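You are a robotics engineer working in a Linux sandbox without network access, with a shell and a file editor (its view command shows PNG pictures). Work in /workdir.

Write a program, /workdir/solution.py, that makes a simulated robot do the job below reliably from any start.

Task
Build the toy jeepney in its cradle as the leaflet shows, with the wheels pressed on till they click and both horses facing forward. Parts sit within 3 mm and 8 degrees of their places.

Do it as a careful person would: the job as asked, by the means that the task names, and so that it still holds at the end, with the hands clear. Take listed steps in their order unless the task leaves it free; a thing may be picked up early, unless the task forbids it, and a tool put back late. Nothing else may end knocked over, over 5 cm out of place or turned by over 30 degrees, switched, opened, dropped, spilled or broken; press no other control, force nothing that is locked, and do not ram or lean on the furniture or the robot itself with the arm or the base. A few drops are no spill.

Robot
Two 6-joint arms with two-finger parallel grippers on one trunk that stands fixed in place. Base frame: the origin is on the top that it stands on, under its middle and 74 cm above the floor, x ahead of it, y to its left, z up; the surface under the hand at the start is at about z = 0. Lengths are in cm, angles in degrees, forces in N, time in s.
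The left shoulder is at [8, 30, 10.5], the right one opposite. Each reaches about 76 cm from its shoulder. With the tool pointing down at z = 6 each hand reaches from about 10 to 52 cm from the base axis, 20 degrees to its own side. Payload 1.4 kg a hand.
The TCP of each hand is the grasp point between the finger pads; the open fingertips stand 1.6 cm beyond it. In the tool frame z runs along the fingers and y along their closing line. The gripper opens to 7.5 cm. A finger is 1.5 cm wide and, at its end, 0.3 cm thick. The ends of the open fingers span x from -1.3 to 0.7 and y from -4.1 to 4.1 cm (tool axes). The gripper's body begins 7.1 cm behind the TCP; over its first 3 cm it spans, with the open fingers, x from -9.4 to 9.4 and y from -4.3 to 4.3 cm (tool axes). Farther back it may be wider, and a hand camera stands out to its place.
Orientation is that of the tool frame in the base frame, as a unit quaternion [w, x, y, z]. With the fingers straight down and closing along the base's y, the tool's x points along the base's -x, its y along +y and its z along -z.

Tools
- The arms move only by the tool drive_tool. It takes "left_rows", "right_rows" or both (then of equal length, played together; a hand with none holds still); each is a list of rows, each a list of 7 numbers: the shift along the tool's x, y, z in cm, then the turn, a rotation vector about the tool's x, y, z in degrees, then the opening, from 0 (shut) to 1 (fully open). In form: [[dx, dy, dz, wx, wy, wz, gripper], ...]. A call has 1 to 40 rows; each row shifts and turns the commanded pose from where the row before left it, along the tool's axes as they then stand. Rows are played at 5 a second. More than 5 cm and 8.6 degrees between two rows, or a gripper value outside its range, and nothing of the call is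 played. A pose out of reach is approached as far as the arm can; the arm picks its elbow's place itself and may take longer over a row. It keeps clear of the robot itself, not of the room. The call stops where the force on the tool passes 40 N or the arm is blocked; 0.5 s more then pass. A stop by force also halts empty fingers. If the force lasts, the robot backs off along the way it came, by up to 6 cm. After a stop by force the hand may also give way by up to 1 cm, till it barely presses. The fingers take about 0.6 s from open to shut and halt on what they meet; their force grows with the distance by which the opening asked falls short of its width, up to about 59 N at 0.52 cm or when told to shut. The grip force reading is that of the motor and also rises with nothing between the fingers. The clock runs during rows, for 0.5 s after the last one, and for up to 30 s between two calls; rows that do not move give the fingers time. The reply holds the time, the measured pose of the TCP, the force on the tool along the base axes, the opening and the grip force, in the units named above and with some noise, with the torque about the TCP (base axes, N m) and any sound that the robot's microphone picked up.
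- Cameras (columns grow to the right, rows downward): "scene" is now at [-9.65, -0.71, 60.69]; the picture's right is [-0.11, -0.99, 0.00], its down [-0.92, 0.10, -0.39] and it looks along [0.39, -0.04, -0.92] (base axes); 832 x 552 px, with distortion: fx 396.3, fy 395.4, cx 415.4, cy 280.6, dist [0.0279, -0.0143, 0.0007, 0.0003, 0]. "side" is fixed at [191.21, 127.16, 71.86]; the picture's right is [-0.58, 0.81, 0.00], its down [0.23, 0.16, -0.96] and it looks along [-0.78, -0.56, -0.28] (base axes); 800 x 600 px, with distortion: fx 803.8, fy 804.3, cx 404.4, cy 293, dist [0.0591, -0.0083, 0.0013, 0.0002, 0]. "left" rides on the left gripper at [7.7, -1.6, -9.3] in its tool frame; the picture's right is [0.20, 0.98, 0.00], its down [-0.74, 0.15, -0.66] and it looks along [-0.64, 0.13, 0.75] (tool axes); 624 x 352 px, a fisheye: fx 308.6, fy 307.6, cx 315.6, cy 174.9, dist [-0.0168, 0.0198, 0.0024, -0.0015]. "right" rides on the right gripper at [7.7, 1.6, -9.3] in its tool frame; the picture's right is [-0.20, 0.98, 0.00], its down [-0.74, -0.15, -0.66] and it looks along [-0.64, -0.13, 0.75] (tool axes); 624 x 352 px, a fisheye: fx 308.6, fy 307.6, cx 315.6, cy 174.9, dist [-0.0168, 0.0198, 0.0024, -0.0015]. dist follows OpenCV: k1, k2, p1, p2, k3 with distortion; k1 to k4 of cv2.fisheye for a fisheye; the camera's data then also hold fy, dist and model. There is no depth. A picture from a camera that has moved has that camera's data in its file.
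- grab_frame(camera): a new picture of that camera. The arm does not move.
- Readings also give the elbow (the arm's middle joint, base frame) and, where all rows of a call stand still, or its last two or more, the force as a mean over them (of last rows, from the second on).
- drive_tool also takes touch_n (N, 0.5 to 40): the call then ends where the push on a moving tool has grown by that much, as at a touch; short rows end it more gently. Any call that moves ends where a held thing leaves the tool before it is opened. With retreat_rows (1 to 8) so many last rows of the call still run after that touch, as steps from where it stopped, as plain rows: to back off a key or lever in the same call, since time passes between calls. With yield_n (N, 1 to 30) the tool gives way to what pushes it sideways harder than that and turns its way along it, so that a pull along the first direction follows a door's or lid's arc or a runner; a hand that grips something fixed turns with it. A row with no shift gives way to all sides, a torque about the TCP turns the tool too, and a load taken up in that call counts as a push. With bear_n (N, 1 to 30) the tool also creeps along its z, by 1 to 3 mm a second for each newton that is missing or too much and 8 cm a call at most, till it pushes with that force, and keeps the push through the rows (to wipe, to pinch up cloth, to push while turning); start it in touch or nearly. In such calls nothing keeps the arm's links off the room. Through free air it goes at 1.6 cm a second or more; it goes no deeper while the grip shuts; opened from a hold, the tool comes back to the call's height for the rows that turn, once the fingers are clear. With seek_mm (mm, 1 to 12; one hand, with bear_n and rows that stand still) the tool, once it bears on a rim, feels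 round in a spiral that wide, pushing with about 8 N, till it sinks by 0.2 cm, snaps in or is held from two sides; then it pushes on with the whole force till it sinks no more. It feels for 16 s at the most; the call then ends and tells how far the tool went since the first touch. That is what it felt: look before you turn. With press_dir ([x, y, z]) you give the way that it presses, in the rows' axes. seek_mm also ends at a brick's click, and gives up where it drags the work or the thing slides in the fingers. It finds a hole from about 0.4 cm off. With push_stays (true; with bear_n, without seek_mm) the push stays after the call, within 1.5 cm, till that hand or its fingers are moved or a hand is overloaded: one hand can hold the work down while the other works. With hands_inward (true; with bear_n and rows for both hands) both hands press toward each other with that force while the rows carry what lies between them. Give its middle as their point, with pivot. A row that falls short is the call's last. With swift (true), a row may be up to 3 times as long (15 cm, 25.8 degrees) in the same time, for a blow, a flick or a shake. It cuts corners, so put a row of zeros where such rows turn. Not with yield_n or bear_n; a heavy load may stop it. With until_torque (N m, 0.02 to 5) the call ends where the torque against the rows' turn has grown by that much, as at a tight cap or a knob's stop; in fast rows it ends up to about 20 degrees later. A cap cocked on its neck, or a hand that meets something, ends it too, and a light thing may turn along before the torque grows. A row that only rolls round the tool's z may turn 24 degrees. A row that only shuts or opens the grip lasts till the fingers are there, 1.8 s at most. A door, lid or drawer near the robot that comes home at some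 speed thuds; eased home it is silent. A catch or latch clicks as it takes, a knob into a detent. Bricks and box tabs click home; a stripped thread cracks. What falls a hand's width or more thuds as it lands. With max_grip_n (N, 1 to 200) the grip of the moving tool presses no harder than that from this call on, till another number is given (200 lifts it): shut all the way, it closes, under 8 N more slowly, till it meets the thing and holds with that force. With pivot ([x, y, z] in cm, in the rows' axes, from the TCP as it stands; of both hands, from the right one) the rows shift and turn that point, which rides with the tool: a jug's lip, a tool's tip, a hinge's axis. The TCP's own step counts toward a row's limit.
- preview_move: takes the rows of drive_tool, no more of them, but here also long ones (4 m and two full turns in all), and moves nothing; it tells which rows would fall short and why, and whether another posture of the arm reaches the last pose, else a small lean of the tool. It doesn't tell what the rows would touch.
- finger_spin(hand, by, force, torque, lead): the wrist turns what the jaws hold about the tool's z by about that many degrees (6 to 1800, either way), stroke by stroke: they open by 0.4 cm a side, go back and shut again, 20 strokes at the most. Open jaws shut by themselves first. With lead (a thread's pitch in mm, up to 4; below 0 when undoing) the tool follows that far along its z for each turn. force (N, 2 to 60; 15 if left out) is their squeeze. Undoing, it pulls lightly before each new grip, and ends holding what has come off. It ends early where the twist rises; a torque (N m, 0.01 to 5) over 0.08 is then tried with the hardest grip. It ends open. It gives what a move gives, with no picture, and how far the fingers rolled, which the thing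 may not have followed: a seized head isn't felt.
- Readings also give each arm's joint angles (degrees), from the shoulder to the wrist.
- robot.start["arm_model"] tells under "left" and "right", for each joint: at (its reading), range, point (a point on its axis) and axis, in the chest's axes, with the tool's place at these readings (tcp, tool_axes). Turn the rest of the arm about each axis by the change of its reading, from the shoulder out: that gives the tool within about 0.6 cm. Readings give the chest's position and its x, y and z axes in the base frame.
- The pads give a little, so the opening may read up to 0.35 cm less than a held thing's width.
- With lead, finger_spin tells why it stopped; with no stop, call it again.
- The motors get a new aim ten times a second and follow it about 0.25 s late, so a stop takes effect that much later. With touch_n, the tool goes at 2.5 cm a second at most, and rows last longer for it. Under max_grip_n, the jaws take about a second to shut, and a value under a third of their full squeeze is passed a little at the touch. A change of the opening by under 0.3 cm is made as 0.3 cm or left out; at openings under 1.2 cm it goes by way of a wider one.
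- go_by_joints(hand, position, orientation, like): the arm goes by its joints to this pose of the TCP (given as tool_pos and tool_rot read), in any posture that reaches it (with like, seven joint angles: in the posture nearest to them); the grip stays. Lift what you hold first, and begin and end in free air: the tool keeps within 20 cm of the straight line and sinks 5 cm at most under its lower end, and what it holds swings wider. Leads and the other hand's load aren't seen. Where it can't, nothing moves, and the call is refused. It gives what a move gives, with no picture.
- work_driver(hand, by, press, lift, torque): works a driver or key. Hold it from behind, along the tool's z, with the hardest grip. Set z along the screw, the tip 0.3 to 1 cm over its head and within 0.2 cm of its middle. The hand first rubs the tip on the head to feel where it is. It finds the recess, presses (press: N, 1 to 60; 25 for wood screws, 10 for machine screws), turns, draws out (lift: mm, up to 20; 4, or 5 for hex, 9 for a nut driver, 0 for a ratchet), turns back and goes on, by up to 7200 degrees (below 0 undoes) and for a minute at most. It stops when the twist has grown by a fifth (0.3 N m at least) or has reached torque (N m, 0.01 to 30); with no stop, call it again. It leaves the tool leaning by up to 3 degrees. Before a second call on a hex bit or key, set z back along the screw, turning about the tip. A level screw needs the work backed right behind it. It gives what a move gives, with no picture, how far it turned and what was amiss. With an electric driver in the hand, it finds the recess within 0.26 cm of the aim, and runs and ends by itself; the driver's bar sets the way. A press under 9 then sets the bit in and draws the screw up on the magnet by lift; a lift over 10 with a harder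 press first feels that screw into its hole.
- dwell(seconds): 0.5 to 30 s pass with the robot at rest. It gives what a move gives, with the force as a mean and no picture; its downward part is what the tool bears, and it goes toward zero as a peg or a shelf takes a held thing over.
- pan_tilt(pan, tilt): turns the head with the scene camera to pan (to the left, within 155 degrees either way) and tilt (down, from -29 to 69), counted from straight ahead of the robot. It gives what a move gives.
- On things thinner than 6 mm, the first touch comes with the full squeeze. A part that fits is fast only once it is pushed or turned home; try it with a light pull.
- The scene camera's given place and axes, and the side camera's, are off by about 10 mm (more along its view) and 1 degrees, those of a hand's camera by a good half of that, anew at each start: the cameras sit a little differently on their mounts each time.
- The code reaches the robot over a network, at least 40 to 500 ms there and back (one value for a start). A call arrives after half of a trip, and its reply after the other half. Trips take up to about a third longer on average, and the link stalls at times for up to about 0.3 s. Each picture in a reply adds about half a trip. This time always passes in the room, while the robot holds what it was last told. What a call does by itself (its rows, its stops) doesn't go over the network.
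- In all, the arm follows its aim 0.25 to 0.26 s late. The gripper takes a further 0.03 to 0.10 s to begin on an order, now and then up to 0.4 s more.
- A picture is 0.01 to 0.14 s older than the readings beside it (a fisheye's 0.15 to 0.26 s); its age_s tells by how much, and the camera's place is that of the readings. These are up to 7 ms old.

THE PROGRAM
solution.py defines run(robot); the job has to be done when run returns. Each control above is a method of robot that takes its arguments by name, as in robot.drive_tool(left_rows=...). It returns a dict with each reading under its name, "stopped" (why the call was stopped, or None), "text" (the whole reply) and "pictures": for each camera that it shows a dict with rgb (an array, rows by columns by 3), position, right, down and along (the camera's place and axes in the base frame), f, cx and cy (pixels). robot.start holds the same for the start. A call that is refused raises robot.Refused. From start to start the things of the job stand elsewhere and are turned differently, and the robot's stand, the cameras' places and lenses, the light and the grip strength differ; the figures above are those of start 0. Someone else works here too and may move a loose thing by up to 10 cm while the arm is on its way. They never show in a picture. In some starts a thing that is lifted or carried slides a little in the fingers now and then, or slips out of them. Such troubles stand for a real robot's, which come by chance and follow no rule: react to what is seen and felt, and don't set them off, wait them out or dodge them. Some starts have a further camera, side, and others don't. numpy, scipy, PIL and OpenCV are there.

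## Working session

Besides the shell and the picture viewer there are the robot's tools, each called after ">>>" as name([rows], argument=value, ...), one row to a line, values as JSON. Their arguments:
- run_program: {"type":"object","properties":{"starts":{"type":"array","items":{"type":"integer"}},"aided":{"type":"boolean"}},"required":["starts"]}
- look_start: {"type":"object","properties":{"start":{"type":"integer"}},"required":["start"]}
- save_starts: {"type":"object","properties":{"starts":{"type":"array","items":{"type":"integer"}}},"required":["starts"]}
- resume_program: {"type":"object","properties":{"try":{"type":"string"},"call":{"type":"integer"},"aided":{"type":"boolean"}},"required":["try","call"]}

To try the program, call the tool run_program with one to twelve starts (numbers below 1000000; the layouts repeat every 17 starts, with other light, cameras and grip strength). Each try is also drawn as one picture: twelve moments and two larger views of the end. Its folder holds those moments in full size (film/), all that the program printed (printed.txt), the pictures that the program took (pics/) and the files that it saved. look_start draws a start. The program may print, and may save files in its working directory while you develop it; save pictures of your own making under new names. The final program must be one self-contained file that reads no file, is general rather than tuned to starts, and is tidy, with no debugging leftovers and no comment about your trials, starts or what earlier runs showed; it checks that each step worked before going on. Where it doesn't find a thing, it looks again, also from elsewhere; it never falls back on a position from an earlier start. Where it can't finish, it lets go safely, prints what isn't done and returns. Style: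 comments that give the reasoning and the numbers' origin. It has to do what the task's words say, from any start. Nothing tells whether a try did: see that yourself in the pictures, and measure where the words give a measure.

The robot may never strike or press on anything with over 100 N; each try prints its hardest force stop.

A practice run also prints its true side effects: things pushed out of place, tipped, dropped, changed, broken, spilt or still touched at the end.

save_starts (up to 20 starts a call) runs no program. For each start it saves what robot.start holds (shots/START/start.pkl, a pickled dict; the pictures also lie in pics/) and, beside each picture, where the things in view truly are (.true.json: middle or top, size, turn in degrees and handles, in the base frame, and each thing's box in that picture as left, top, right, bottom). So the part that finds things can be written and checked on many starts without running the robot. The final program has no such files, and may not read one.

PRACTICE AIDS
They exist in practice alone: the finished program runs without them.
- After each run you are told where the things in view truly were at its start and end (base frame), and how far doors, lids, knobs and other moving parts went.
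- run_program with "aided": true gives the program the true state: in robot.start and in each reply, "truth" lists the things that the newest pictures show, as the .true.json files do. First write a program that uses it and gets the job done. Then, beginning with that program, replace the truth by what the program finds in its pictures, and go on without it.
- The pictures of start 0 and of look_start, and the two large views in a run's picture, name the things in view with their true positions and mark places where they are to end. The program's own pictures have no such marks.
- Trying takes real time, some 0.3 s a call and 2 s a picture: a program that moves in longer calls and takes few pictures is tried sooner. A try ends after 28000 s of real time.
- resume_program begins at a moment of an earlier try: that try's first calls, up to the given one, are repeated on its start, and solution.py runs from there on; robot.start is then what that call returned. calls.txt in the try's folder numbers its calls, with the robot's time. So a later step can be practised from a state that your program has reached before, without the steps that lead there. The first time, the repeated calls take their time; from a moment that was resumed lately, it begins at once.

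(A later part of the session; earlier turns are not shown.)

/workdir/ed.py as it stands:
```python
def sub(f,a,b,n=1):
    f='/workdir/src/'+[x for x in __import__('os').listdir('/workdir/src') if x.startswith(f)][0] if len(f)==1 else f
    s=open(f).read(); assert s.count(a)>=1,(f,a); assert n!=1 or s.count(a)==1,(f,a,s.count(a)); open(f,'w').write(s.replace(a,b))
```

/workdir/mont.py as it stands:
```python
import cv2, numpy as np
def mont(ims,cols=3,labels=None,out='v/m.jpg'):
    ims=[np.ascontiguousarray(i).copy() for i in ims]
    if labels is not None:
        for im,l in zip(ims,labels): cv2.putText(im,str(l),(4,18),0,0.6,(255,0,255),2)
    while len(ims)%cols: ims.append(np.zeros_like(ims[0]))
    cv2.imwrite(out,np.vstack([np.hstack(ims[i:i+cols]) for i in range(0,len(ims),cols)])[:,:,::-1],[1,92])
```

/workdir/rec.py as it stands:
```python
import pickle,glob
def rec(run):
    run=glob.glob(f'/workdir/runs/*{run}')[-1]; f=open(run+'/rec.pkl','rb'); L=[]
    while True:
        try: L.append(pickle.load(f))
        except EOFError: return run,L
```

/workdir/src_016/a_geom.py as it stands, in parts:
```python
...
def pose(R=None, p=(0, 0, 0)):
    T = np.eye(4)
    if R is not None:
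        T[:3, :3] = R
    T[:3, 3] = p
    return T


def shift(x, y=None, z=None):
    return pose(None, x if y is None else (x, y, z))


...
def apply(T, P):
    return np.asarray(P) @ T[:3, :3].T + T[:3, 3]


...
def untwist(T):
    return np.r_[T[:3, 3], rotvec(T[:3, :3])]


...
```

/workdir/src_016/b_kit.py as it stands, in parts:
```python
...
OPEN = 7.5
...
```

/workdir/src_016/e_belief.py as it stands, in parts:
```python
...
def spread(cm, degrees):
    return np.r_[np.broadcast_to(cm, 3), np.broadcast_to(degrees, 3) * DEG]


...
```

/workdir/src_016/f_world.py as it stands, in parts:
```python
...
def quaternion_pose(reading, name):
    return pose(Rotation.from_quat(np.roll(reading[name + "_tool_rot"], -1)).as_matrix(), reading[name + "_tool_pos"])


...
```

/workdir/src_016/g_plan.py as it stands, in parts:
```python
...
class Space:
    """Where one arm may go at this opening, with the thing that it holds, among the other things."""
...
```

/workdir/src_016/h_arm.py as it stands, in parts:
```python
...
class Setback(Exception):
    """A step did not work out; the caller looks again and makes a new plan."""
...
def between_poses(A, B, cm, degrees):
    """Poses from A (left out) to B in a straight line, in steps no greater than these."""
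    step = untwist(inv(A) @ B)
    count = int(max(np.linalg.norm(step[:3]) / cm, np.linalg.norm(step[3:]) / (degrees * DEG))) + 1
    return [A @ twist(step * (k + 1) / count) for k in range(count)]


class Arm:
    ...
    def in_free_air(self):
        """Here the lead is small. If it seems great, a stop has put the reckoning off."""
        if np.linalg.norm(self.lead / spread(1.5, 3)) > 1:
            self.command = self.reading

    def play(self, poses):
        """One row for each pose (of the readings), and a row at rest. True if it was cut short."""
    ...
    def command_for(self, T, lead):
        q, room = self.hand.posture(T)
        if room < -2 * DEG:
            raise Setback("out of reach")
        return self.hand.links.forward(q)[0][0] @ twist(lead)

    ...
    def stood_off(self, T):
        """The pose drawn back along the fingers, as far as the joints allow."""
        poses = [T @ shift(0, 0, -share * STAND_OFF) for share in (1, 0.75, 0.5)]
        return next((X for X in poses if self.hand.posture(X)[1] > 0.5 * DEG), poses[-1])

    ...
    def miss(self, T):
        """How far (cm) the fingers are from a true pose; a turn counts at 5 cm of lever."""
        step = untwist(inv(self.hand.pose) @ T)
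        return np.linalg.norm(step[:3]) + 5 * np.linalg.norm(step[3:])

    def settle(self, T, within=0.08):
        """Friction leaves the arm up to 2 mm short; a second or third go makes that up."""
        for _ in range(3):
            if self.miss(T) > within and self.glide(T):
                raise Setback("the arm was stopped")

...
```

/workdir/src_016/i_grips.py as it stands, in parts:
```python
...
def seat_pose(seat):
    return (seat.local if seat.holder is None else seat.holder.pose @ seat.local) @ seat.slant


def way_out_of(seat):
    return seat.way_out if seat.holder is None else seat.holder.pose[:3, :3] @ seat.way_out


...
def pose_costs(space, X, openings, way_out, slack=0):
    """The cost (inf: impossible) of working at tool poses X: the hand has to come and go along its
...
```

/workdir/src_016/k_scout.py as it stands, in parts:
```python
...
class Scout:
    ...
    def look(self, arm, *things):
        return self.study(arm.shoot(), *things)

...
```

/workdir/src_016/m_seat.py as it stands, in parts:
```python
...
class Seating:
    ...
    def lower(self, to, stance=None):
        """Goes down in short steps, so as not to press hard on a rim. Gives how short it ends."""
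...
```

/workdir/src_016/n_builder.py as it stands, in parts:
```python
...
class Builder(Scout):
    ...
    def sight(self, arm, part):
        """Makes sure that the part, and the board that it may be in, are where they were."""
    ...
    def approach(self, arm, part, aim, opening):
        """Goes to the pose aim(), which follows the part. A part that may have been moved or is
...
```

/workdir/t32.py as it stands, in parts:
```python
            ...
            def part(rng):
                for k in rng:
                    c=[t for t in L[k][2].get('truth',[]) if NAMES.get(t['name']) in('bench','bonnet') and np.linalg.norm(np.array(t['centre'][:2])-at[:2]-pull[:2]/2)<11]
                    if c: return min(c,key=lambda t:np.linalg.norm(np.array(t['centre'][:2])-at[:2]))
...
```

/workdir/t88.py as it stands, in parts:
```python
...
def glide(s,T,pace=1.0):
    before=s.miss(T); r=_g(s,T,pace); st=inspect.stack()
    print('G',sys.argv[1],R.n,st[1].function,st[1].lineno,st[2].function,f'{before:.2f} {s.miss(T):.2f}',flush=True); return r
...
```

```bash
cd /workdir; cat src/k_scout.py src/e_belief.py
```

```text
# ----------------------------------------------------------------------------------------------
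# Looking for things.
# ----------------------------------------------------------------------------------------------
FOLDED = np.array([-20, 88, 79, 0]) * DEG       # shoulder to swing, with the hand high and near its foot
IN_SLOT = spread((0.08, 0.08, 0.02), (1, 1, 2))


class Scout:
    """The arms, all the things, and the ways of finding out where these are."""

    def __init__(self, robot):
        self.world = World(robot.start)
        self.arms = {hand: Arm(robot, self.world, hand) for hand in self.world.hands.values()}
        self.left, self.right = self.arms.values()
        self.chassis = self.world.add("chassis")
        self.boards = {side: self.world.add(name + " board") for side, name in ((1, "left"), (-1, "right"))}
        self.leaflet = self.world.add("leaflet")
        self.missing = {self.leaflet}       # not worth another search until they are needed
        self.loose = [self.world.add(kind) for kind in ("roof", "bonnet", "bench", "bench", "sign")]
        self.roof, self.bonnet, *self.benches, self.sign = self.loose
        # The sign's slot in the right board is empty.
        self.stock = {side: [] for side in SIDES}
        for side, board in self.boards.items():
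            for kind, T, _ in board_slots(side)[:5 if side > 0 else 4]:
                self.stock[side].append(self.world.add(kind))
                self.stock[side][-1].put(board, T, IN_SLOT)

    def survey(self):
        """The left camera sweeps the table from high up, and all things are sought in its pictures.
        The fingers show in them too, open and nearly shut, which tells how the camera sits."""
        world, shots = self.world, []
        for arm in (self.right, self.left):
            with contextlib.suppress(Setback):
                arm.travel(np.r_[arm.q[0], FOLDED, arm.q[5]])
        for slew in (78, 56, 34, 12, -10, -32, -54, -72):
            with contextlib.suppress(Setback):
                self.left.travel(np.array([slew, -18, 84, 80, 10, 95]) * DEG, OPEN if slew > 20 else 1.2)
            shots.append(self.left.shoot())
        for k in (2, 3, 1, 4):
            world.track(shots[k], self.left.hand)
        things = (self.chassis, *self.boards.values(), self.leaflet, *self.loose)
        sure = {thing: self.find_in(shots, thing) > 0.5 for thing in things}
        sure[self.sign] &= any(world.read_sign(shot, self.sign) for shot in shots if self.sign.known)
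        for arm in self.arms.values():
            arm.to_present()
            arm.hand.parking = self.parking(arm)
        for thing in things:
            if not sure[thing] and thing not in self.missing:
                with contextlib.suppress(Setback):
                    self.search(thing, () if thing.known else shots)
        if self.chassis.known and not self.leaflet.known:
            with contextlib.suppress(Setback):
                self.find_in([self.view(apply(self.chassis.pose, (15, 0, 10)))], self.leaflet)

    def parking(self, arm):
        """A folded posture, to which the arm can swing freely, that points away from all the work.
        If there is room, the upper arm stands upright, lest its elbow be in the other arm's way."""
        q = np.array([np.r_[slew, FOLDED, 0] for slew in np.arange(-135, 136, 15) * DEG])
        work = np.array([thing.pose[:3, 3] for thing in self.world.things if thing.known] +
                        [other.links.foot for other in self.arms if other is not arm.hand])
        away = cKDTree(work).query(arm.hand.links.forward(q)[0][:, :3, 3] * (1, 1, 0))[0]
        space = Space(self.world, arm.hand, OPEN)
        clear, now = space.clearance(q), np.abs(q[:, 0] - arm.q[0]).argmin()
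        tightest = np.array([clear[min(k, now):max(k, now) + 1].min() for k in range(len(q))])
        folded = q[np.argmax(np.minimum(away, 35) + 10 * tightest - np.abs(q[:, 0]))]
        upright = folded + np.array([0, 22, -14, 0, 0, 0]) * DEG
        return upright if space.clearance(upright)[0] > 3.5 else folded

    def use(self, hand):
        """Gives the arm of that hand, with the other one out of its way."""
        for other in self.arms.values():
            if other.hand is not hand and np.abs(other.q - other.hand.parking).max() > 0.1:
                other.travel(other.hand.parking)
        return self.arms[hand]

    def find_in(self, shots, thing, near=None):
        """Seeks a thing afresh in these pictures, anywhere or near a place. Gives the score."""
        side = next((side for side, board in self.boards.items() if board is thing), 0)

        def where(place):
            if self.chassis.known:      # the boards flank it, and the leaflet stands behind it
                x, y, _ = apply(inv(self.chassis.pose), [*place, 0])
                if side * y < 0 or (thing is self.leaflet and np.hypot(x - 30, y) > 25):
                    return False
            return near is None or np.linalg.norm(place - near[:2]) < 16
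        # A board is sought together with its wheels and panel, which tell its ends apart.
        carried = [solid for part in self.world.things if part.holder is thing and part.kind in ("wheel", "panel")
                   for solid in moved(part.shape.solids, part.local)]
        rests = [resting(thing.kind, turn) for turn in [(0, 0, 0), *TUMBLED.get(thing.kind, ())]]
        score = self.world.find(thing, shots, rests, Shape(thing.shape.solids + carried), where)
        if score and thing is self.leaflet and self.chassis.known and (inv(self.chassis.pose) @ thing.pose)[0, 0] < 0.9:
            thing.local, score = None, 0        # it has to face the jeepney
        if score and thing in self.loose and self.may_lean(thing):
            thing.loosen(spread((0.3, 0.3, 0.5), (8, 8, 2)))
        if score:
            self.world.track_in(shots, thing)
        for arm in self.arms.values():
            arm.to_present()
        return score

    def may_lean(self, thing):
        """A thing that seems to touch another may lie on it."""
        skin = apply(thing.pose, thing.shape.skin)
        return gaps(skin, np.zeros(len(skin)), self.world.bodies([thing])).min() < 0.5

    def vantage(self, place, without=(), eyes=(), facing=None):
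        """An arm and a posture with a clear view of the place, from elsewhere than these `eyes`,
        and if possible of a face with the normal `facing`."""
        options, bodies = [], self.world.bodies(without)
        aim = np.array([0, -np.sin(12 * DEG), np.cos(12 * DEG)])      # the fingers fill the lower half
        for hand, arm in self.arms.items():
            slew = np.arctan2(*(place - hand.links.foot)[1::-1])
            q = np.array([(slew, 0, np.pi / 2, (90 - lean) * DEG, 0, roll * DEG)
                          for lean in (-25, -5, 15, 35, 55) for roll in (-100, -60, -25, 0, 25, 60, 100)])
            cameras = np.tile(hand.links.forward(q)[0] @ hand.camera.local, (4, 1, 1))
            distance, sight = np.repeat([20, 25, 32, 42], len(q)), cameras[:, :3, :3] @ aim
            cameras[:, :3, 3] = place - distance[:, None] * sight
            q, room = hand.postures(cameras @ inv(hand.camera.local))
            clear = Space(self.world, hand, OPEN, other_parked=True).clearance(q)
            hidden = cast([(shape, shift(-place) @ T) for shape, T in bodies], -sight)[0] < distance
            cost = distance / 8 + 5 * (1 + sight[:, 2]) + 0.4 * np.abs(q - arm.q).sum(1) + 20 * hidden
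            cost += sum(6 * ramp(sight @ unit(place - eye), 0.8, 1) for eye in eyes)
            cost += 2 * (arm is self.right) + 10 * (arm.load is not None)
            cost += 0 if facing is None else 10 * ramp(np.abs(sight @ facing), 0.65, 0.3)
            options += [(cost[k], len(options) + k, arm, q[k]) for k in np.flatnonzero((room > 0.05) & (clear > 2.5))]
        if not options:
            raise Setback("no view of the place")
        return min(options, key=lambda option: option[0])[2:]

    def view(self, place, without=(), eyes=(), facing=None):
        arm, q = self.vantage(place, without, eyes, facing)
        self.use(arm.hand).travel(q, None if arm.load else OPEN)
        return arm.shoot()

    def study(self, shot, *things):
        """Follows the things and what holds them; tells for each whether it is where it should be.
        The fingers and the jeepney so far serve as landmarks, the clearest first, as a scrap of an edge
        may be taken for its neighbour. Loose things close by are checked too: they may have been moved."""
        world, found = self.world, {}
        if shot.width > 0.3:        # shut fingers hide each other's edges
            world.track(shot, shot.hand)
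        asked = [link for thing in things for link in thing.chain if link.known]
        distance = {thing: np.linalg.norm(thing.pose[:3, 3] - shot.hand.camera.pose[:3, 3])
                    for thing in world.things if thing.known and thing not in asked}
        marks = [thing for thing in distance if self.chassis in thing.chain[:-1] and thing.kind != "horse" and distance[thing] < 28]
        for thing in sorted(marks + [self.chassis] * self.chassis.known, key=lambda thing: -world.clearness(shot, thing)):
            found[thing] = world.follow(shot, thing) if thing is self.chassis else world.track(shot, thing)
        for thing in asked:
            if thing not in found:
                found[thing] = world.follow(shot, thing)
        for thing in distance:
            if thing.holder is None and thing not in (self.leaflet, self.chassis) and distance[thing] < 35:
                thing.lost = world.follow(shot, thing) is False and distance[thing] < 28
        trace("look", self, shot, things, found)
        return found

    def look(self, arm, *things):
        return self.study(arm.shoot(), *things)

    def shown(self, shot, places):
        """Which of the places a picture shows, from near enough to find a small part there."""
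        shot.hand.stand_at(shot.q, shot.width)
        seen, scene = apply(inv(shot.hand.camera.pose), places), self.world.scene(shot.hand)
        self.arms[shot.hand].to_present()
        distance = np.linalg.norm(seen, axis=1)
        return shot.view.shows(shot.view.project(seen), 25) & (distance < 55) & (cast(scene, unit(seen))[0] > distance - 2)

    def keep_above(self, thing):
        """A lost thing may be anywhere within 10 cm. The arms rise above all that room; it is given."""
        top = 7.5 if thing in self.boards.values() else 4.5
        fence = [(Shape([rod((0, 0), thing.shape.radius + 10, 2, 0, top, ANY)]), shift(thing.pose[:3, 3] * (1, 1, 0)))]
        for hand, arm in self.arms.items():
            space = Space(self.world, hand, OPEN)
            q = np.array([arm.q, *space.exits(arm.q)])
            centres, radii = arm_balls(hand, q, OPEN)
            free = np.array([gaps(balls, radii, fence).min() > 1 for balls in centres])
            if not free[0] and (free & (space.clearance(q) > 1)).any():
                arm.travel(q[np.argmax(free & (space.clearance(q) > 1))])
        return fence

    def search(self, thing, shots=()):
        """Seeks a thing that is lost, or not sure; `shots` have been searched for it in vain."""
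        thing.lost = True
        with self.world.fence(self.keep_above(thing) if thing.placed else []):
            if not any(self.spotted(shot, thing) for shot in self.sweep(thing, shots)):
                self.missing.add(thing)

    def sweep(self, thing, shots):
        """Pictures of where the thing was, from two sides, then of what none has shown, nearest first."""
        grid = np.array([(x, y, 1.5) for x in range(-25, 71, 6) for y in range(-45, 96, 6)])
        places = grid[self.world.on_table(grid, -12)]
        start = apply(thing.pose, thing.shape.centre) if thing.placed else places.mean(0)
        places = places[np.argsort(np.linalg.norm(places - start, axis=1))]
        unseen, eyes = np.ones(len(places), bool), []
        for shot in shots:
            unseen &= ~self.shown(shot, places)
        for k in range(16):
            place = start if k < 2 and thing.placed else places[unseen.argmax()]
            unseen &= np.linalg.norm(places - place, axis=1) > 1
            try:
                shot = self.view(place, eyes=eyes[-1:])
            except Setback:
                continue
            eyes.append(shot.hand.camera.pose[:3, 3])
            unseen &= ~self.shown(shot, places)
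            unseen |= not unseen.any()
            yield shot

    def spotted(self, shot, thing):
        """Whether the picture shows a lost thing: in its slot after all, or else somewhere else."""
        self.study(shot, *thing.chain[-2:-1])
        if thing.holder is not None:
            thing.lost = False
            if thing.known and self.world.follow(shot, thing):
                return True
        return bool(self.find_in([shot], thing)) and self.confirm(thing, shot)

    def confirm(self, thing, shot):
        """A find counts if it was seen well and whole, or else if a look from elsewhere bears it out.
        A sign has to be read: other yellow things look like it, and it may be upside down."""
        middle, eyes, is_sign = apply(thing.pose, thing.shape.centre), [shot.hand.camera.pose[:3, 3]], thing is self.sign
        corners = apply(inv(shot.hand.camera.pose) @ thing.pose, thing.shape.skin)
        whole = shot.view.shows(shot.view.project(corners), 10).all() and np.linalg.norm(middle - eyes[0]) < 30
        well_seen = whole and self.world.match(shot, thing).score > 0.62
        if well_seen and not self.may_lean(thing) and (not is_sign or self.world.read_sign(shot, thing)):
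            return True
        second = self.view(middle, [thing], eyes, thing.pose[:3, 0] if is_sign else None)
        enough = 0.45 if thing in self.boards.values() else 0.7     # a board's edges are faint
        as_expected = self.study(second, thing)[thing] and self.world.match(second, thing).score > enough
        if as_expected or self.find_in([second], thing, middle):
            well_seen &= bool(self.world.track(shot, thing))
            if is_sign and not any(self.world.read_sign(picture, thing) for picture in (second, shot)):
                thing.lost = not (well_seen and thing.pose[2, 2] > 0.8)
        for arm in self.arms.values():
            arm.to_present()
        return thing.known


# ----------------------------------------------------------------------------------------------
# Belief. One Kalman filter holds the arms' errors and the poses of all things. So every picture
# also calibrates the arm, and the doubt about "this part, seen from that slot" is always known.
# ----------------------------------------------------------------------------------------------
def spread(cm, degrees):
    return np.r_[np.broadcast_to(cm, 3), np.broadcast_to(degrees, 3) * DEG]


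class Belief:
    SIZE = 200

    def __init__(self):
        self.cov, self.members, self.used = np.zeros((self.SIZE, self.SIZE)), [], 0

    def enrol(self, member, count):
        self.members.append(member)
        self.used += count
        return slice(self.used - count, self.used)

    def rewrite(self, slot, rows, noise):
        """The errors in `slot` become `rows` times the present errors, plus fresh noise."""
        self.cov[slot] = rows @ self.cov
        self.cov[:, slot] = self.cov @ rows.T
        self.cov[slot, slot] += noise

    def between(self, a, b):
        """The pose of b in the frame of a, and how it depends on the errors."""
        (A, by_a), (B, by_b) = a.locate(), b.locate()
        T = inv(A) @ B
        return T, by_b - adjoint(inv(T)) @ by_a

    def doubt(self, rows):
        return rows @ self.cov @ rows.T

    def learn(self, rows, cov, step, info):
        """Takes in a fit that began with covariance `cov`, made `step` and brought `info`."""
        gain = self.cov @ rows.T
        change = gain @ np.linalg.solve(cov, step)
        self.cov -= gain @ np.linalg.solve(np.eye(len(step)) + info @ cov, info) @ gain.T
        self.cov = (self.cov + self.cov.T) / 2
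        for member in self.members:
            member.nudge(change[member.slot])


class Thing:
    """A body whose pose is reckoned in its holder's frame: table (None), hand or other thing."""

    def __init__(self, belief, kind):
        self.belief, self.kind, self.shape = belief, kind, SHAPES.get(kind)
        self.slot = belief.enrol(self, 6)
        self.holder, self.local, self.lost = None, None, False

    @property
    def chain(self):
        """The things that carry it, from the table or hand on, and then itself."""
        return [*self.holder.chain, self] if isinstance(self.holder, Thing) else [self]

    @property
    def placed(self):
        """It has a pose, even if only the one where it was last seen."""
        return self.chain[0].local is not None

    @property
    def known(self):
        return self.placed and not any(link.lost for link in self.chain)

    @property
    def pose(self):
        return self.local if self.holder is None else self.holder.pose @ self.local

    @property
    def tumbled(self):
        return bool(self.pose[2, 2] < 0.8)

    def locate(self):
        T, rows = (np.eye(4), np.zeros((6, Belief.SIZE))) if self.holder is None else self.holder.locate()
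        rows = adjoint(inv(self.local)) @ rows
        rows[:, self.slot] += np.eye(6)
        return T @ self.local, rows

    def nudge(self, step):
        if self.local is not None:
            self.local = self.local @ twist(step)

    def noise(self, sigma):
        """The covariance, in its own axes, for these deviations along its holder's axes.
        A thing in a hand turns about the pads."""
        turn = adjoint(inv(self.local) @ shift(PAD if isinstance(self.holder, Hand) else self.local[:3, 3]))
        return turn @ np.diag(sigma ** 2) @ turn.T

    def put(self, holder, local, sigma):
        """Forgets what was known and starts afresh."""
        self.holder, self.local, self.lost = holder, local, False
        self.belief.rewrite(self.slot, np.zeros((6, Belief.SIZE)), self.noise(sigma))

    def hand_to(self, holder, sigma):
        """Changes the holder; the thing stays where it is, within `sigma`."""
        self.local, rows = self.locate() if holder is None else self.belief.between(holder, self)
        self.holder = holder
        self.belief.rewrite(self.slot, rows, self.noise(sigma))

    def gripped_by(self, hand, grip, sigma):
        """The pads centre the thing and turn it into line with them; the rest of its pose stays."""
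        kept, (T, rows) = np.array([1, 0, 1, 0, 1, 0]), self.belief.between(hand, self)
        off = untwist(shift(-PAD) @ T @ grip @ shift(PAD))
        self.holder, self.local = hand, shift(PAD) @ twist(kept * off) @ shift(-PAD) @ inv(grip)
        rows = adjoint(inv(self.local) @ shift(PAD)) @ np.diag(kept) @ adjoint(shift(-PAD) @ T) @ rows
        self.belief.rewrite(self.slot, rows, self.noise(sigma))

    def turn(self, T):
        """It is where it was thought to be, but turned in a way that its outline doesn't show."""
        self.local = self.local @ T
        self.belief.rewrite(self.slot, adjoint(inv(T)) @ np.eye(Belief.SIZE)[self.slot], 0)

    def fall(self):
        """It has left the fingers and lies somewhere below them."""
        T = self.pose
        self.holder, self.local, self.lost = None, shift(-apply(T, self.shape.a)[:, 2].min() * UP) @ T, True

    def loosen(self, sigma):
        self.belief.cov[self.slot, self.slot] += self.noise(sigma)


class Hand:
    """Where the fingers truly are, given the joint readings. The errors are those of the joints'
    zeros, their sag under gravity, the arm's foot, and a rest that changes with the posture."""
    DRIFT = spread(0.08, 0.2)
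    MASSES = np.array([1.3, 1.0, 0.7, 0.8]) * 0.098     # upper arm, forearm, wrist, hand; N m per cm

    def __init__(self, belief, model):
        self.belief, self.links = belief, Linkage(model)
        self.slot = belief.enrol(self, 24)
        self.errors, self.q, self.width = np.zeros(24), None, None
        zero, sag = np.full(6, 2.0 * DEG), np.array([0, 0.1, 0.15, 0.6, 0.6, 0.6]) * DEG
        belief.cov[self.slot, self.slot] = np.diag(np.r_[zero, sag, spread(0.2, 0.3), self.DRIFT] ** 2)

    def nudge(self, step):
        self.errors += step

    def stand_at(self, q, width):
        if self.q is not None and q is not self.q:
            kept = 0.98 * np.exp(-np.linalg.norm(q - self.q) / 0.5)
            drift = slice(self.slot.stop - 6, self.slot.stop)
            self.errors[18:] *= kept
            self.belief.rewrite(drift, kept * np.eye(Belief.SIZE)[drift], np.diag(self.DRIFT ** 2) * (1 - kept ** 2))
        self.q, self.width = q, width

    def torques(self, q):
        T, joints, _ = self.links.forward(q + 1e-4 * np.eye(7, 6, -1))
        heights = np.c_[(joints[:, :2, 2] + joints[:, 1:3, 2]) / 2, joints[:, 3, 2], (T @ [1, 0, -9, 1])[:, 2]]
        return (heights[0] - heights[1:]) @ self.MASSES * 1e4

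    def bias(self, q):
        return self.errors[:6] + self.errors[6:12] * self.torques(q)

    def pose_at(self, q):
        return twist(self.errors[12:18]) @ self.links.forward(q + self.bias(q))[0][0] @ twist(self.errors[18:])

    def postures(self, T):
        """Joint readings and their room for many true tool poses; good to a few millimetres."""
        return self.links.inverse(inv(twist(self.errors[12:18])) @ T, self.bias(self.q))

    def posture(self, T):
        """The same for one pose, but exact."""
        q, T = self.q, inv(twist(self.errors[12:18])) @ T @ inv(twist(self.errors[18:]))
        for _ in range(3):
            (q,), (room,) = self.links.inverse(T, self.bias(q))
        return q, room

    @property
    def pose(self):
        return self.pose_at(self.q)

    @property
    def shape(self):
        return hand_shape(round(self.width, 2))

    def locate(self):
        T, by_joint = self.pose, self.links.jacobian(self.q + self.bias(self.q))
        rows = np.zeros((6, Belief.SIZE))
        rows[:, self.slot] = np.c_[by_joint, by_joint * self.torques(self.q), adjoint(inv(T)), np.eye(6)]
        return T, rows
```

```bash
cd /workdir; cat t88.py; sort -k8 -n -r /tmp/glides.txt | head -12; cat src/b_kit.py | sed -n 95,140p
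```

```text
"""miss after each glide, by caller, in a replay"""
from devrun import *
import devrun,re,inspect
run=glob.glob(f'/workdir/runs/*{sys.argv[1]}')[-1]; os.makedirs('/tmp/rp2',exist_ok=True)
cks=[(int(c),k) for k,c in re.findall(r'CHECKPOINT (\d+) call (\d+)',open(run+'/log.txt').read())]
n0,k0=cks[0]
class Done(BaseException): pass
class P:
    class Refused(Exception): pass
    def __init__(s):
        s.f=open(run+'/rec.pkl','rb'); s.start=pickle.load(s.f)[2]; s.t0=time.time(); s.truth={}; s.clock=0
        for _ in range(n0): pickle.load(s.f)
    def __getattr__(s,k):
        if k.startswith('__') or k=='ch': raise AttributeError(k)
        def call(**a):
            try: kk,aa,r=pickle.load(s.f); s.n+=1
            except EOFError: raise Done
            if kk!=k or set(a)!=set(aa): print('DIVERGED at',s.n); raise Done
            s.truth=r.get('truth',s.truth); return r
        return call
devrun.R=R=P(); devrun.LOG=open('/dev/null','w'); os.chdir('/tmp/rp2'); TR['hook']=lambda w,*a:None
B=restore(f'{run}/ck_{k0}.pkl'); _g=Arm.glide
def glide(s,T,pace=1.0):
    before=s.miss(T); r=_g(s,T,pace); st=inspect.stack()
    print('G',sys.argv[1],R.n,st[1].function,st[1].lineno,st[2].function,f'{before:.2f} {s.miss(T):.2f}',flush=True); return r
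Arm.glide=glide; parts=list(B.seats)
try:
    for part in parts[int(k0):]:
        if part is parts[8]:
            for small in parts[-3:]: B.fetch_early(small)
        B.mount(part)
    B.make_good(parts[6:])
except Done: pass
G 016_start105 70 grip 68 pick 0.50 1.28
G 016_start105 55 draw_board 122 pick 6.18 0.85
G 016_start105 56 pick 93 carry_out 1.50 0.70
G 016_start105 72 settle 126 grip 1.41 0.52
G 016_start105 171 grip 68 pick 2.20 0.48
G 016_start105 81 pick 93 carry_out 1.50 0.42
G 016_start105 201 place 176 carry_out 1.15 0.37
G 016_start105 95 grip 68 pick 2.17 0.36
G 016_start105 160 drag 147 advance 2.62 0.33
G 016_start105 76 grip 68 pick 2.39 0.31
G 016_start105 185 lower 58 place 0.37 0.31
G 016_start105 65 lower 58 place 0.36 0.30


SHAPES = {kind: Shape(solids) for kind, solids in {
    "chassis": chassis_solids(), "left board": board_solids(1), "right board": board_solids(-1),
    "bonnet": bonnet_solids(), "roof": roof_solids(), "panel": panel_solids(),
    "windscreen": windscreen_solids(), "horse": horse_solids(), "wheel": wheel_solids(),
    "bench": [box(-4.97, 4.97, -0.78, 0.78, 0, 1.23, WOOD), box(-4.91, 4.91, -0.74, 0.74, 1.23, 2.12, GREEN)],
    "sign": [box(-0.33, 0.33, -2.56, 2.56, 0, 2.59, CREAM)],
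    "leaflet": [prism([(-9.65, 0), (9.65, 0), (5.6, 26.5), (5.3, 26.5)], 1, -21, 21, PAPER)],
}.items()}


# The ways (rotation vectors, degrees) in which a part can lie, besides standing upright.
TUMBLED = {"wheel": [(90, 0, 0), (-90, 0, 0)], "sign": [(0, 90, 0)], "windscreen": [(0, 90, 0)], "panel": [(90, 0, 0)],
           "horse": [(90, 0, 0), (-90, 0, 0), (0, -105, 0), (0, 69, 0), (0, 140, 0)], "bench": [(90, 0, 0), (180, 0, 0)]}


def resting(kind, degrees):
    """The pose of a part that lies on the table over the origin, turned by this rotation vector."""
    shape, R = SHAPES[kind], rot(np.array(degrees) * DEG)
    middle = R @ shape.centre
    return pose(R, (-middle[0], -middle[1], -(shape.a @ R[2]).min()))


# The robot's own bodies that show in pictures: the fingers' slides, an arm's foot, the head's pole.
SLIDES = Shape([box(-9.0, 0.6, -4.5, 4.5, -9.0, -6.2, FINGER)])
FOOT = Shape([box(-3.8, 3.8, -10.2, 10.2, 0, 0.6, FINGER), rod((0, 0), 5.2, 2, 0.6, 14, FINGER)])
POLE = Shape([rod((0, 0), 4.6, 2, 0, 4.5, ANY), rod((0, 0), 3.4, 2, 4.5, 11, FINGER),
              prism([(-3, -2), (1.5, -2), (1.5, 2), (-3, 2)], 2, 11, 66, FINGER,
                    [(-17, -2), (-12, -2), (-12, 2), (-17, 2)])])


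OPEN = 7.5
PAD = np.array([-0.1, 0, 0.9])      # the point between the pads, near their tips, that goes on a part


def hand_shape(width):
    """Both fingers in the tool frame: wedges with a straight front edge at +x."""
    sections = [(1.6, -0.68, 0, 0.29), (-1.04, -2.92, 0.06, 0.73), (-4.7, -6.25, 0.3, 2.25), (-6.6, -8.6, 0.3, 2.6)]
    solids = []
    for s in SIDES:
        rings = [[(x, s * (width / 2 + y)) for x, y in ((0.54, inner), (0.54, outer), (back, outer), (back, inner))]
                 for _, back, inner, outer in sections]
        solids += [prism(rings[k], 2, sections[k][0], sections[k + 1][0], FINGER, rings[k + 1]) for k in range(3)]
    return Shape(solids)
```

```bash
cd /workdir; export OMP_NUM_THREADS=1 OPENBLAS_NUM_THREADS=1; cat t87.py | head -30; python t87.py 016_start108 299 305 2>&1 | cut -c1-260
```

```text
from load import *
from rec import rec
run,L=rec(sys.argv[1])
for n in range(int(sys.argv[2]),int(sys.argv[3])+1):
    k,a,r=L[n]
    if k=='drive_tool':
        h='left' if 'left_rows' in a else 'right'
        print(n,r['clock'],r[h+'_tool_pos'],r[h+'_joint angles'],r[h+'_ft_force'],r[h+'_torque'],r[h+'_width'],r['stopped'] or '')
299 659.6 [34.89, 9.86, 20.74] [27.4, 8.9, 0.0, 77.4, 76.5, 87.0, 57.6] [-1.8, 0.9, -2.0] [-0.06, 0.0, -0.03] 7.51 
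301 673.3 [56.27, 11.0, 7.22] [19.0, 64.6, 0.0, 17.3, 79.7, 75.0, -39.8] [-2.4, 2.3, 1.3] [0.05, -0.09, 0.01] 6.29 
303 685.6 [56.63, 6.79, 8.5] [34.4, 58.2, 0.0, 33.9, 75.8, 109.0, -105.9] [-5.4, 4.0, -1.6] [-0.07, -0.02, 0.04] 2.58 
305 689.1 [55.42, 7.29, 8.42] [34.7, 46.7, 0.0, 56.1, 61.5, 109.2, -107.3] [8.3, -6.0, 4.5] [0.03, 0.45, 0.32] 2.58 
```

```bash
cd /workdir; cat devrun.py; cat build.py; cat sol_main.py
```

```text
"""Development harness: logging, overlays, checkpoints."""
import load,pickle,time,os,traceback
from load import *
class Rec:
    def __init__(s,robot): s.r=robot; s.start=robot.start; s.Refused=robot.Refused; s.n=0; s.t0=time.time(); s.limit=1e18; s.truth={}; s.clock=0; s.f=open('rec.pkl','wb'); s.note(robot.start); pickle.dump(('start',None,robot.start),s.f)
    def note(s,r):
        s.clock=r.get('clock',s.clock)
        if 'truth' in r: s.truth=r['truth']
    def __getattr__(s,k):
        if k.startswith('__'): raise AttributeError(k)
        def call(**a):
            if time.time()>s.limit or os.path.exists('/workdir/STOP'): raise TimeUp
            r=getattr(s.r,k)(**a); s.n+=1; s.note(r); pickle.dump((k,a,r),s.f); s.f.flush(); return r
        return call
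LOG=None; R=None
def log(*a): print(*a,file=LOG,flush=True)
def f(v,n=2): return ' '.join(f'{x:.{n}f}' for x in np.ravel(v))
def fT(T): d=untwist(T); return f(d[:3])+' | '+f(d[3:]/DEG,1)
TRK=[]; AT={}
def vs_truth(B,things):
    """believed minus true middle, in the chassis frame"""
    ch=[t for t in R.truth if 'chassis' in t['name']]
    if ch: R.ch=ch[0]
    if not things or 'ch' not in R.__dict__: return ''
    C=flat(*R.ch['centre'][:2],R.ch['yaw']*DEG); th=things[0]; c=[t for t in R.truth if NAMES.get(t['name'])==th.kind]
    if not c or not th.known: return ''
    p=apply(inv(B.chassis.pose)@th.pose,th.shape.centre)-(B.chassis.shape.centre[0],0,0); t=min(c,key=lambda t:np.linalg.norm(apply(inv(C),t['centre'])-p))
    return '|| true '+f(apply(inv(C),t['centre']),1)+f" yaw {t['yaw']-R.ch['yaw']:.0f} err "+f(p-apply(inv(C),t['centre']))+('' if R.ch['centre'][2]==3.8 else f" CHASSIS z {R.ch['centre'][2]}")
def hook(what,*a):
    t=f'{R.n:4d} {R.clock:6.1f} {(time.time()-R.t0)/60:5.1f}m'
    if what=='play':
        arm,rows,o=a; r=arm.reply; n=arm.name; extra=[l for l in r['text'].split('\n') if not l.startswith(('left','right','clock','chest','head','truth'))]
        log(t,n[0],f'rows {len(rows)}',{k:v for k,v in o.items() if k!='press_dir'} or '','lag',fT(inv(arm.reading)@arm.command),'F',f(r[n+'_ft_force'],0),'w',arm.width,r['stopped'] or '',' '.join(extra)[:300])
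    elif what=='track':
        W,shot,th,m,found=a
        if m.length: TRK.append(f"{getattr(th,'kind','hand')}{'' if found else '!'} {m.score:.2f}/{m.surprise:.1f}/{m.length:.0f}")
    elif what=='look':
        B,shot,things,found=a; log(t,'  look',', '.join(TRK),vs_truth(B,things)); TRK.clear()
        pickle.dump((shot.view.image.clip(0,255).astype(np.uint8),shot.hand.lens,[(sh.solids,T) for sh,T in B.world.scene(shot.hand)]),open(f'o{R.n:04d}.pkl','wb'))
    elif what=='fit':
        W,shot,th,m,place=a; log(t,'  fit',th.kind,f(m.lying[:2,3],0),f'{yaw_of(m.lying)/DEG:.0f} {m.score:.2f}/{m.evidence:.1f}')
    elif what=='move':
        B,m=a; TRK.clear(); log(t,'MOVE',m.part.kind,m.hand.name,f'cost {m.cost:.1f}','grip',fT(m.grip),'skew',f(rotvec(m.skew[:3,:3])/DEG,0),'to',getattr(m.seat and m.seat.holder,'kind','table'))
    elif what=='gripped':
        B,arm,m=a; log(t,'  gripped',arm.width,'of',m.width,'off',fT(inv(m.part.pose@m.grip@m.skew)@arm.hand.pose))
    elif what in('seated','hover','peck'):
        B,arm,seat=a; log(t,'  '+what,fT(inv(seat_pose(seat))@arm.load.pose),*(['aim',f(B.aside@seat_pose(seat)[:3,:3])] if what=='peck' else []),'in hand',fT(arm.load.local))
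    elif what=='step':
        B,k=a; save(B,k)
        if k in AT: AT[k](B)
    elif what=='left':
        B,part,seat=a; log(t,'  LEFT',part.kind,fT(inv(seat_pose(seat))@part.pose))
    else: log(t,'  ',what,*[x if isinstance(x,(str,int)) else f(x) for x in a if isinstance(x,(str,int,float,np.ndarray))])
def begin(robot):
    global LOG,R
    LOG=open('log.txt','w'); R=Rec(robot); TR['hook']=hook; return R
def save(B,name):
    for a in B.arms.values(): a.robot=None; a.reply={k:v for k,v in a.reply.items() if k not in('pictures','truth')}
    pickle.dump((B,R.n),open(f'ck_{name}.pkl','wb')); log('CHECKPOINT',name,'call',R.n)
    for a in B.arms.values(): a.robot=R
def restore(path):
    B,R.n=pickle.load(open(path,'rb'))
    for a in B.arms.values(): a.robot=R
    return B
class TimeUp(BaseException): pass
def main(robot,order=None,minutes=1e9):
    R=begin(robot); R.limit=time.time()+60*minutes
    try:
        if order is None: load.run(R)
        else: B=Builder(R); B.survey(); steps=B.steps()
        for k in order or ():
            if callable(k): k(B); continue
            part,seat=steps[k]; save(B,k)
            try: B.mount(part)
            except Exception as e:
                log(traceback.format_exc()); print(k,part.kind,repr(e))
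                if not isinstance(e,(Setback,Defeat)) or any(a.load for a in B.arms.values()): break
    except TimeUp: print('time up')
    except Exception: log(traceback.format_exc()); print(traceback.format_exc())
    log('END real',time.time()-R.t0,'cpu',time.process_time())
_route=Space.route
def _dbg(S,a,b,*x):
    r=_route(S,a,b,*x)
    if r is None:
        log('NOWAY',S.hand.name,a/DEG,b/DEG,'clear',S.clearance(np.array([a,b])),'room',S.hand.links.room(np.array([a,b]))/DEG,'\n exits',S.clearance(np.array(S.exits(a))),S.clearance(np.array(S.exits(b))),S.hand.pose_at(a)[:3,3],S.hand.pose_at(b)[:3,3])
        c,rad=arm_balls(S.hand,np.array([a,b]),S.width,S.load)
        for sh,T in S.bodies:
            g=[gaps(x,rad,[(sh,T)]) for x in c]
            if min(map(min,g))<1: log('   near',[k for k,v in SHAPES.items() if v is sh],[f'{x.min():.2f} ball {x.argmin()}/{len(x)}' for x in g])
    return r
Space.route=_dbg
"""src/*.py -> one self-contained file without the trace lines"""
import glob,re,sys,ast
text=''.join(open(f).read() for f in sorted(glob.glob('/workdir/src/*.py')))
text=re.sub(r'^ *trace\(.*\)\n','',text,flags=re.M); ast.parse(text); assert 'trace("' not in text
open(sys.argv[1] if len(sys.argv)>1 else '/workdir/solution.py','w').write(text); print(text.count('\n'),'lines; longest',max(map(len,text.split('\n'))))
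import sys,os; sys.path.insert(0,'/workdir')
os.environ['OMP_NUM_THREADS']=os.environ['OPENBLAS_NUM_THREADS']='1'
import devrun,load
from devrun import *
cv2.setNumThreads(1)
def run(robot):
    main(robot,None,130)
```

```bash
cd /workdir; export OMP_NUM_THREADS=1 OPENBLAS_NUM_THREADS=1; cat > t90.py <<'E'
from load import *
from rec import rec
run,L=rec('016_start108')
k,a,r=L[301]; print(np.round(a['left_rows'],1)[-5:], len(a['left_rows']), r['clock'], L[300][2].get('clock'))
T=quaternion_pose(r,'left'); p=L[302][2]['pictures']['left']; print({k:v for k,v in L[302][2].items() if k not in('pictures','truth')}); print(p['position'],p.get('age_s'))
s=L[0][2]; T0=quaternion_pose(s,'left'); print(apply(inv(T0),s['pictures']['left']['position']), apply(inv(T),p['position']))
# how often does the picture's place differ from the last reading?
last={}; d=[]
for n,(k,a,r) in enumerate(L):
    if k=='grab_frame':
        h=a['camera']; d.append((np.linalg.norm(apply(inv(last[h]),r['pictures'][h]['position'])-apply(inv(quaternion_pose(s,h)),s['pictures'][h]['position'])),n))
    else:
        for h in('left','right'): last[h]=quaternion_pose(r,h)
print([(round(x,2),n) for x,n in sorted(d)[-8:]])
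E
python t90.py
```

```text
[[-2.3  1.7  3.4  1.9 -1.7  0.   0.8]
 [-1.5  1.3  3.5  1.7 -1.5  0.   0.8]
 [-0.8  1.   3.6  1.6 -1.5  0.   0.8]
 [-0.5  0.4  3.5  0.2 -0.8  0.   0.8]
 [ 0.   0.   0.   0.   0.   0.   0.8]] 20 673.3 None
{'stopped': None, 'text': 'taken', 'taken': ''}
[49.46 19.74 12.65] 0.19
[ 7.8  -1.58 -9.28] [ 7.84 -1.66 -9.38]
[(np.float64(0.15), 282), (np.float64(0.15), 465), (np.float64(0.15), 348), (np.float64(0.15), 403), (np.float64(0.15), 335), (np.float64(0.16), 70), (np.float64(0.17), 447), (np.float64(0.24), 138)]
```

```bash
cd /workdir; export OMP_NUM_THREADS=1 OPENBLAS_NUM_THREADS=1; cat > t90.py <<'E'
from load import *
from rec import rec
for name in sys.argv[1:]:
  run,L=rec(name)
  s=L[0][2]; last={}; d={'left':[],'right':[]}
  for n,(k,a,r) in enumerate(L):
    if k=='grab_frame':
        h=a['camera']; p=r['pictures'][h]; C=pose(Rotation.from_matrix(np.c_[p['right'],p['down'],p['along']]).as_matrix(),p['position'])
        p=s['pictures'][h]; C0=pose(Rotation.from_matrix(np.c_[p['right'],p['down'],p['along']]).as_matrix(),p['position'])
        M=inv(quaternion_pose(s,h))@C0
        d[h].append(untwist(inv(last[h])@C@inv(M))/spread(1,1))
    else:
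        for h in('left','right'): last[h]=quaternion_pose(r,h)
  for h in d:
    x=np.array(d[h]); 
    if len(x): print(name,h,len(x),'mean',x.mean(0).round(3),'sd',x.std(0).round(3),'max',np.abs(x).max(0).round(2))
print(p['right'],p['position'])
E
python t90.py 016_start108 016_start115
```

```text
016_start108 left 162 mean [-0.02 -0.03 -0.03  0.05  0.11 -0.03] sd [0.04 0.05 0.03 0.06 0.06 0.05] max [0.12 0.27 0.1  0.27 0.28 0.21]
016_start108 right 10 mean [-0.01  0.    0.02 -0.11  0.02 -0.1 ] sd [0.02 0.03 0.01 0.05 0.03 0.05] max [0.04 0.05 0.05 0.2  0.08 0.15]
016_start115 left 146 mean [ 0.04 -0.03  0.03  0.02  0.03 -0.04] sd [0.03 0.03 0.02 0.06 0.05 0.05] max [0.11 0.12 0.09 0.14 0.17 0.18]
[-0.21  0.98  0.01] [ 8.15 52.25 22.54]
```

```bash
cd /workdir; cat > e1.py <<'E'
from ed import sub
# F1
sub('h','''        pace = np.clip(0.3 + 0.2 * np.minimum(clear[:-1], clear[1:]), 0.3, 1)
        rows = np.r_[0, np.cumsum(np.maximum(lengths / 4.6, angles / (7.8 * DEG)) / pace + 1e-6)]
        marks = np.linspace(0, rows[-1], int(rows[-1]) + 2)[1:]
''','''        swings = np.abs(np.diff(q, axis=0)).max(1)      # a nearly straight elbow turns fast for a short way
        pace = np.clip(0.3 + 0.2 * np.minimum(clear[:-1], clear[1:]), 0.3, 1)
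        rows = np.r_[0, np.cumsum(np.max([lengths / 4.6, angles / (7.8 * DEG), swings / (9 * DEG)], axis=0) / pace + 1e-6)]
        count = int(rows[-1]) + 1
        marks = rows[-1] / count * np.r_[1:count, count - 0.35, count]      # it eases out, so as to be still for a picture
''')
# F3
sub('h','''        self.in_free_air()

    def shoot''','''        self.in_free_air()
        self.in_the_open = self.command

    def shoot''')
sub('h','''        self.command, self.opening, self.held_width = self.reading, OPEN, 0
''','''        self.command, self.in_the_open, self.opening, self.held_width = self.reading, self.reading, OPEN, 0
''')
sub('h','''        """Friction leaves the arm up to 2 mm short; a second or third go makes that up."""
        for _ in range(3):
            if self.miss(T) > within and self.glide(T):
                raise Setback("the arm was stopped")
''','''        """Friction leaves the arm a few millimetres short; a second or third go makes that up. If it
        stays much shorter, it has met something, and goes back to where its last travel ended."""
        for _ in range(3):
            before = self.miss(T)
            if before > within and (self.glide(T) or self.miss(T) > max(0.8, 0.6 * before)):
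                self.play(between_poses(self.command, self.in_the_open, 1, 4))
                raise Setback("something is in the way")
''')
# F7
sub('i','''def pose_costs(space, X, openings, way_out, slack=0):
    """The cost (inf: impossible) of working at tool poses X: the hand has to come and go along its
    fingers at that opening, and to make the shift `way_out`. Upright and roomy is cheap.
    With `slack` at 1, the margins that the joints' limits and the hand's balls have are given up."""
    cost, openings = np.full(len(X), np.inf), np.minimum(np.broadcast_to(openings, len(X)), OPEN)
    hand, possible = space.hand, X[:, 2, 2] < -0.3
    for space.width in np.unique(openings[possible]):
        i = np.flatnonzero(possible & (openings == space.width))
        clear, room = np.full(len(X), FAR), np.full(len(X), np.inf)
        for back, out in ((0, 0), (STAND_OFF / 2, 0), (0, 1), (STAND_OFF, 0)):
''','''def pose_costs(space, X, widths, openings, way_out, slack=0):
    """The cost (inf: impossible) of working at tool poses X: the hand has to come and go along its
    fingers at that opening, and to make the shift `way_out` at that width. Upright and roomy is cheap.
    With `slack` at 1, the margins that the joints' limits and the hand's balls have are given up."""
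    cost, jaws = np.full(len(X), np.inf), np.broadcast_to(np.c_[widths, np.minimum(openings, OPEN)], (len(X), 2))
    hand, possible = space.hand, X[:, 2, 2] < -0.3
    for shut, wide in np.unique(jaws[possible], axis=0):
        i = np.flatnonzero(possible & (jaws == (shut, wide)).all(1))
        clear, room = np.full(len(X), FAR), np.full(len(X), np.inf)
        for back, out, space.width in ((0, 0, wide), (STAND_OFF / 2, 0, wide), (0, 1, shut), (0, 0, shut), (STAND_OFF, 0, wide)):
''')
sub('j','''pose_costs(space, T @ self.grips.pose, self.grips.width + spare, way_out)''','''pose_costs(space, T @ self.grips.pose, self.grips.width, self.grips.width + spare, way_out)''')
sub('j','''pose_costs(space, X[i] @ skew, opening, LIFT)''','''pose_costs(space, X[i] @ skew, grips.width[i], opening, LIFT)''')
sub('n','''        cost = pose_costs(Space(self.world, arm.hand, OPEN, [part], other_parked=True),
                          seat_pose(seat) @ turns @ inv(part.local), arm.width + SPARE_TO_LEAVE, way_out_of(seat), 1)
''','''        cost = pose_costs(Space(self.world, arm.hand, OPEN, [part], other_parked=True), seat_pose(seat) @ turns @ inv(part.local),
                          arm.width, arm.width + SPARE_TO_LEAVE, way_out_of(seat), 1)
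''')
# F2
sub('n','''            return part.pose @ move.grip @ move.skew @ shift(0, 0, -back)
        self.approach(arm, part, lambda: arm.stood_off(aim()), opening)
        arm.settle(arm.stood_off(aim()), 0.6)
        arm.glide(aim(STAND_OFF / 2))
        self.sight(arm, part)
''','''            return part.pose @ move.grip @ move.skew @ shift(0, 0, -back)

        def check_the_way():        # a look may have shifted the aim
            space = Space(self.world, arm.hand, opening, [part], other_parked=True)
            if np.isinf(pose_costs(space, aim()[None], move.width, opening, LIFT, 2)[0]):
                raise Setback(f"the {part.kind} can't be taken as planned")
        self.approach(arm, part, lambda: arm.stood_off(aim()), opening)
        check_the_way()
        arm.settle(arm.stood_off(aim()), 0.6)
        arm.glide(aim(STAND_OFF / 2))
        self.sight(arm, part)
        check_the_way()
''')
sub('n','''                if room > 0 and Space(self.world, arm.hand, max(opening, 4))''','''                if room > 3 * DEG and Space(self.world, arm.hand, max(opening, 4))''')
# F4, F8
sub('n','''        self.look(arm, *watch)
        arm.glide(seating.aim(seating.above), 0.6)
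        if seat.holder is None:
            seating.lower(-0.8)     # till it meets the table, whose height is known less well than a seat's
            return
''','''        if self.look(arm, *watch).get(seat.holder) is False and seat.holder is not self.chassis:
            seat.holder.lost = True
            raise Setback(f"the {seat.holder.kind} is not where it was")
        arm.glide(seating.aim(seating.above), 0.6)
        if seat.holder is None:
            lead = arm.lead
            seating.lower(-0.8)     # till it meets the table, whose height is known less well than a seat's
            if arm.force @ UP > 9:      # or else the opened fingers would spring down
                arm.play([arm.command_for(arm.hand.pose, lead)])
            return
''')
sub('n','''        if held in (None, part) and not covers:
''','''        if held in (None, part) and seat.holder.known and not covers:
''')
# F5
sub('f','''            if thing.kind.endswith(("board", "chassis")):       # they stay level, and the cradle has little play
''','''            if thing.holder is None:        # on the table it stays level, and the cradle has little play
''')
E
python e1.py; grep -n "room" src/d_arm.py; sed -n 1,60p src/b_kit.py | grep -n -A12 "def bonnet_solids"; grep -n -A14 "def bonnet_solids" src/b_kit.py; sort -k8 -n -r /tmp/glides.txt | grep settle | head -8; wc -l /tmp/glides.txt
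```

```text
47:        """Joint readings for tool poses, if the joints stand `bias` beyond them; and their room."""
62:        return q - bias, np.where(np.abs(cos_bend) < 1, self.room(q - bias), -1)
70:    def room(self, q):
49:def bonnet_solids():
50-    solids = [box(-3.47, 3.57, -2.73, 2.73, 0, 3.31, RED), box(-3.63, -3.47, -1.49, 1.49, 0.53, 2.9, ANY)]
51-    for s in SIDES:
52-        solids += [box(-2.86, 2.71, s * 2.73, s * 5.59, 0.78, 1.02, YELLOW),
53-                   rod((s * 2.16, 2.2), 0.47, 0, -3.75, -3.47, CHROME)]
54-        solids += socket(-1.79, s * 1.6, 1.02, 0.51, 0.2, 3.31, 4.0, RED)
55-    return solids
56-
57-
58-def roof_solids():
59-    solids = [box(-8.94, 8.94, -4.29, 4.29, 0.54, 1.16, BLUE), box(-2.54, 5.3, -1.96, 1.96, 1.16, 2.87, WOOD)]
60-    solids += [box(x - 0.14, x + 0.14, -1.98, 1.98, 1.16, 2.89, BLACK) for x in (-0.81, 3.64)]
49:def bonnet_solids():
50-    solids = [box(-3.47, 3.57, -2.73, 2.73, 0, 3.31, RED), box(-3.63, -3.47, -1.49, 1.49, 0.53, 2.9, ANY)]
51-    for s in SIDES:
52-        solids += [box(-2.86, 2.71, s * 2.73, s * 5.59, 0.78, 1.02, YELLOW),
53-                   rod((s * 2.16, 2.2), 0.47, 0, -3.75, -3.47, CHROME)]
54-        solids += socket(-1.79, s * 1.6, 1.02, 0.51, 0.2, 3.31, 4.0, RED)
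55-    return solids
56-
57-
58-def roof_solids():
59-    solids = [box(-8.94, 8.94, -4.29, 4.29, 0.54, 1.16, BLUE), box(-2.54, 5.3, -1.96, 1.96, 1.16, 2.87, WOOD)]
60-    solids += [box(x - 0.14, x + 0.14, -1.98, 1.98, 1.16, 2.89, BLACK) for x in (-0.81, 3.64)]
61-    solids += socket(-7.08, 0, 0.47, 2.73, WALL, 1.16, 1.74, BLUE)
62-    for s in SIDES:
63-        solids += [box(-8.59, 9.0, s * 4.04, s * 4.3, 0, 0.54, YELLOW),
G 016_start105 72 settle 126 grip 1.41 0.52
G 016_start105 317 settle 126 grip 0.57 0.49
G 016_start105 297 settle 126 grip 0.78 0.26
G 016_start105 173 settle 126 grip 0.53 0.26
G 016_start105 33 settle 126 grip 0.39 0.25
G 016_start105 106 settle 126 hover 0.37 0.25
G 016_start105 361 settle 126 grip 0.40 0.24
G 016_start105 203 settle 126 hover 0.42 0.24
145 /tmp/glides.txt
```

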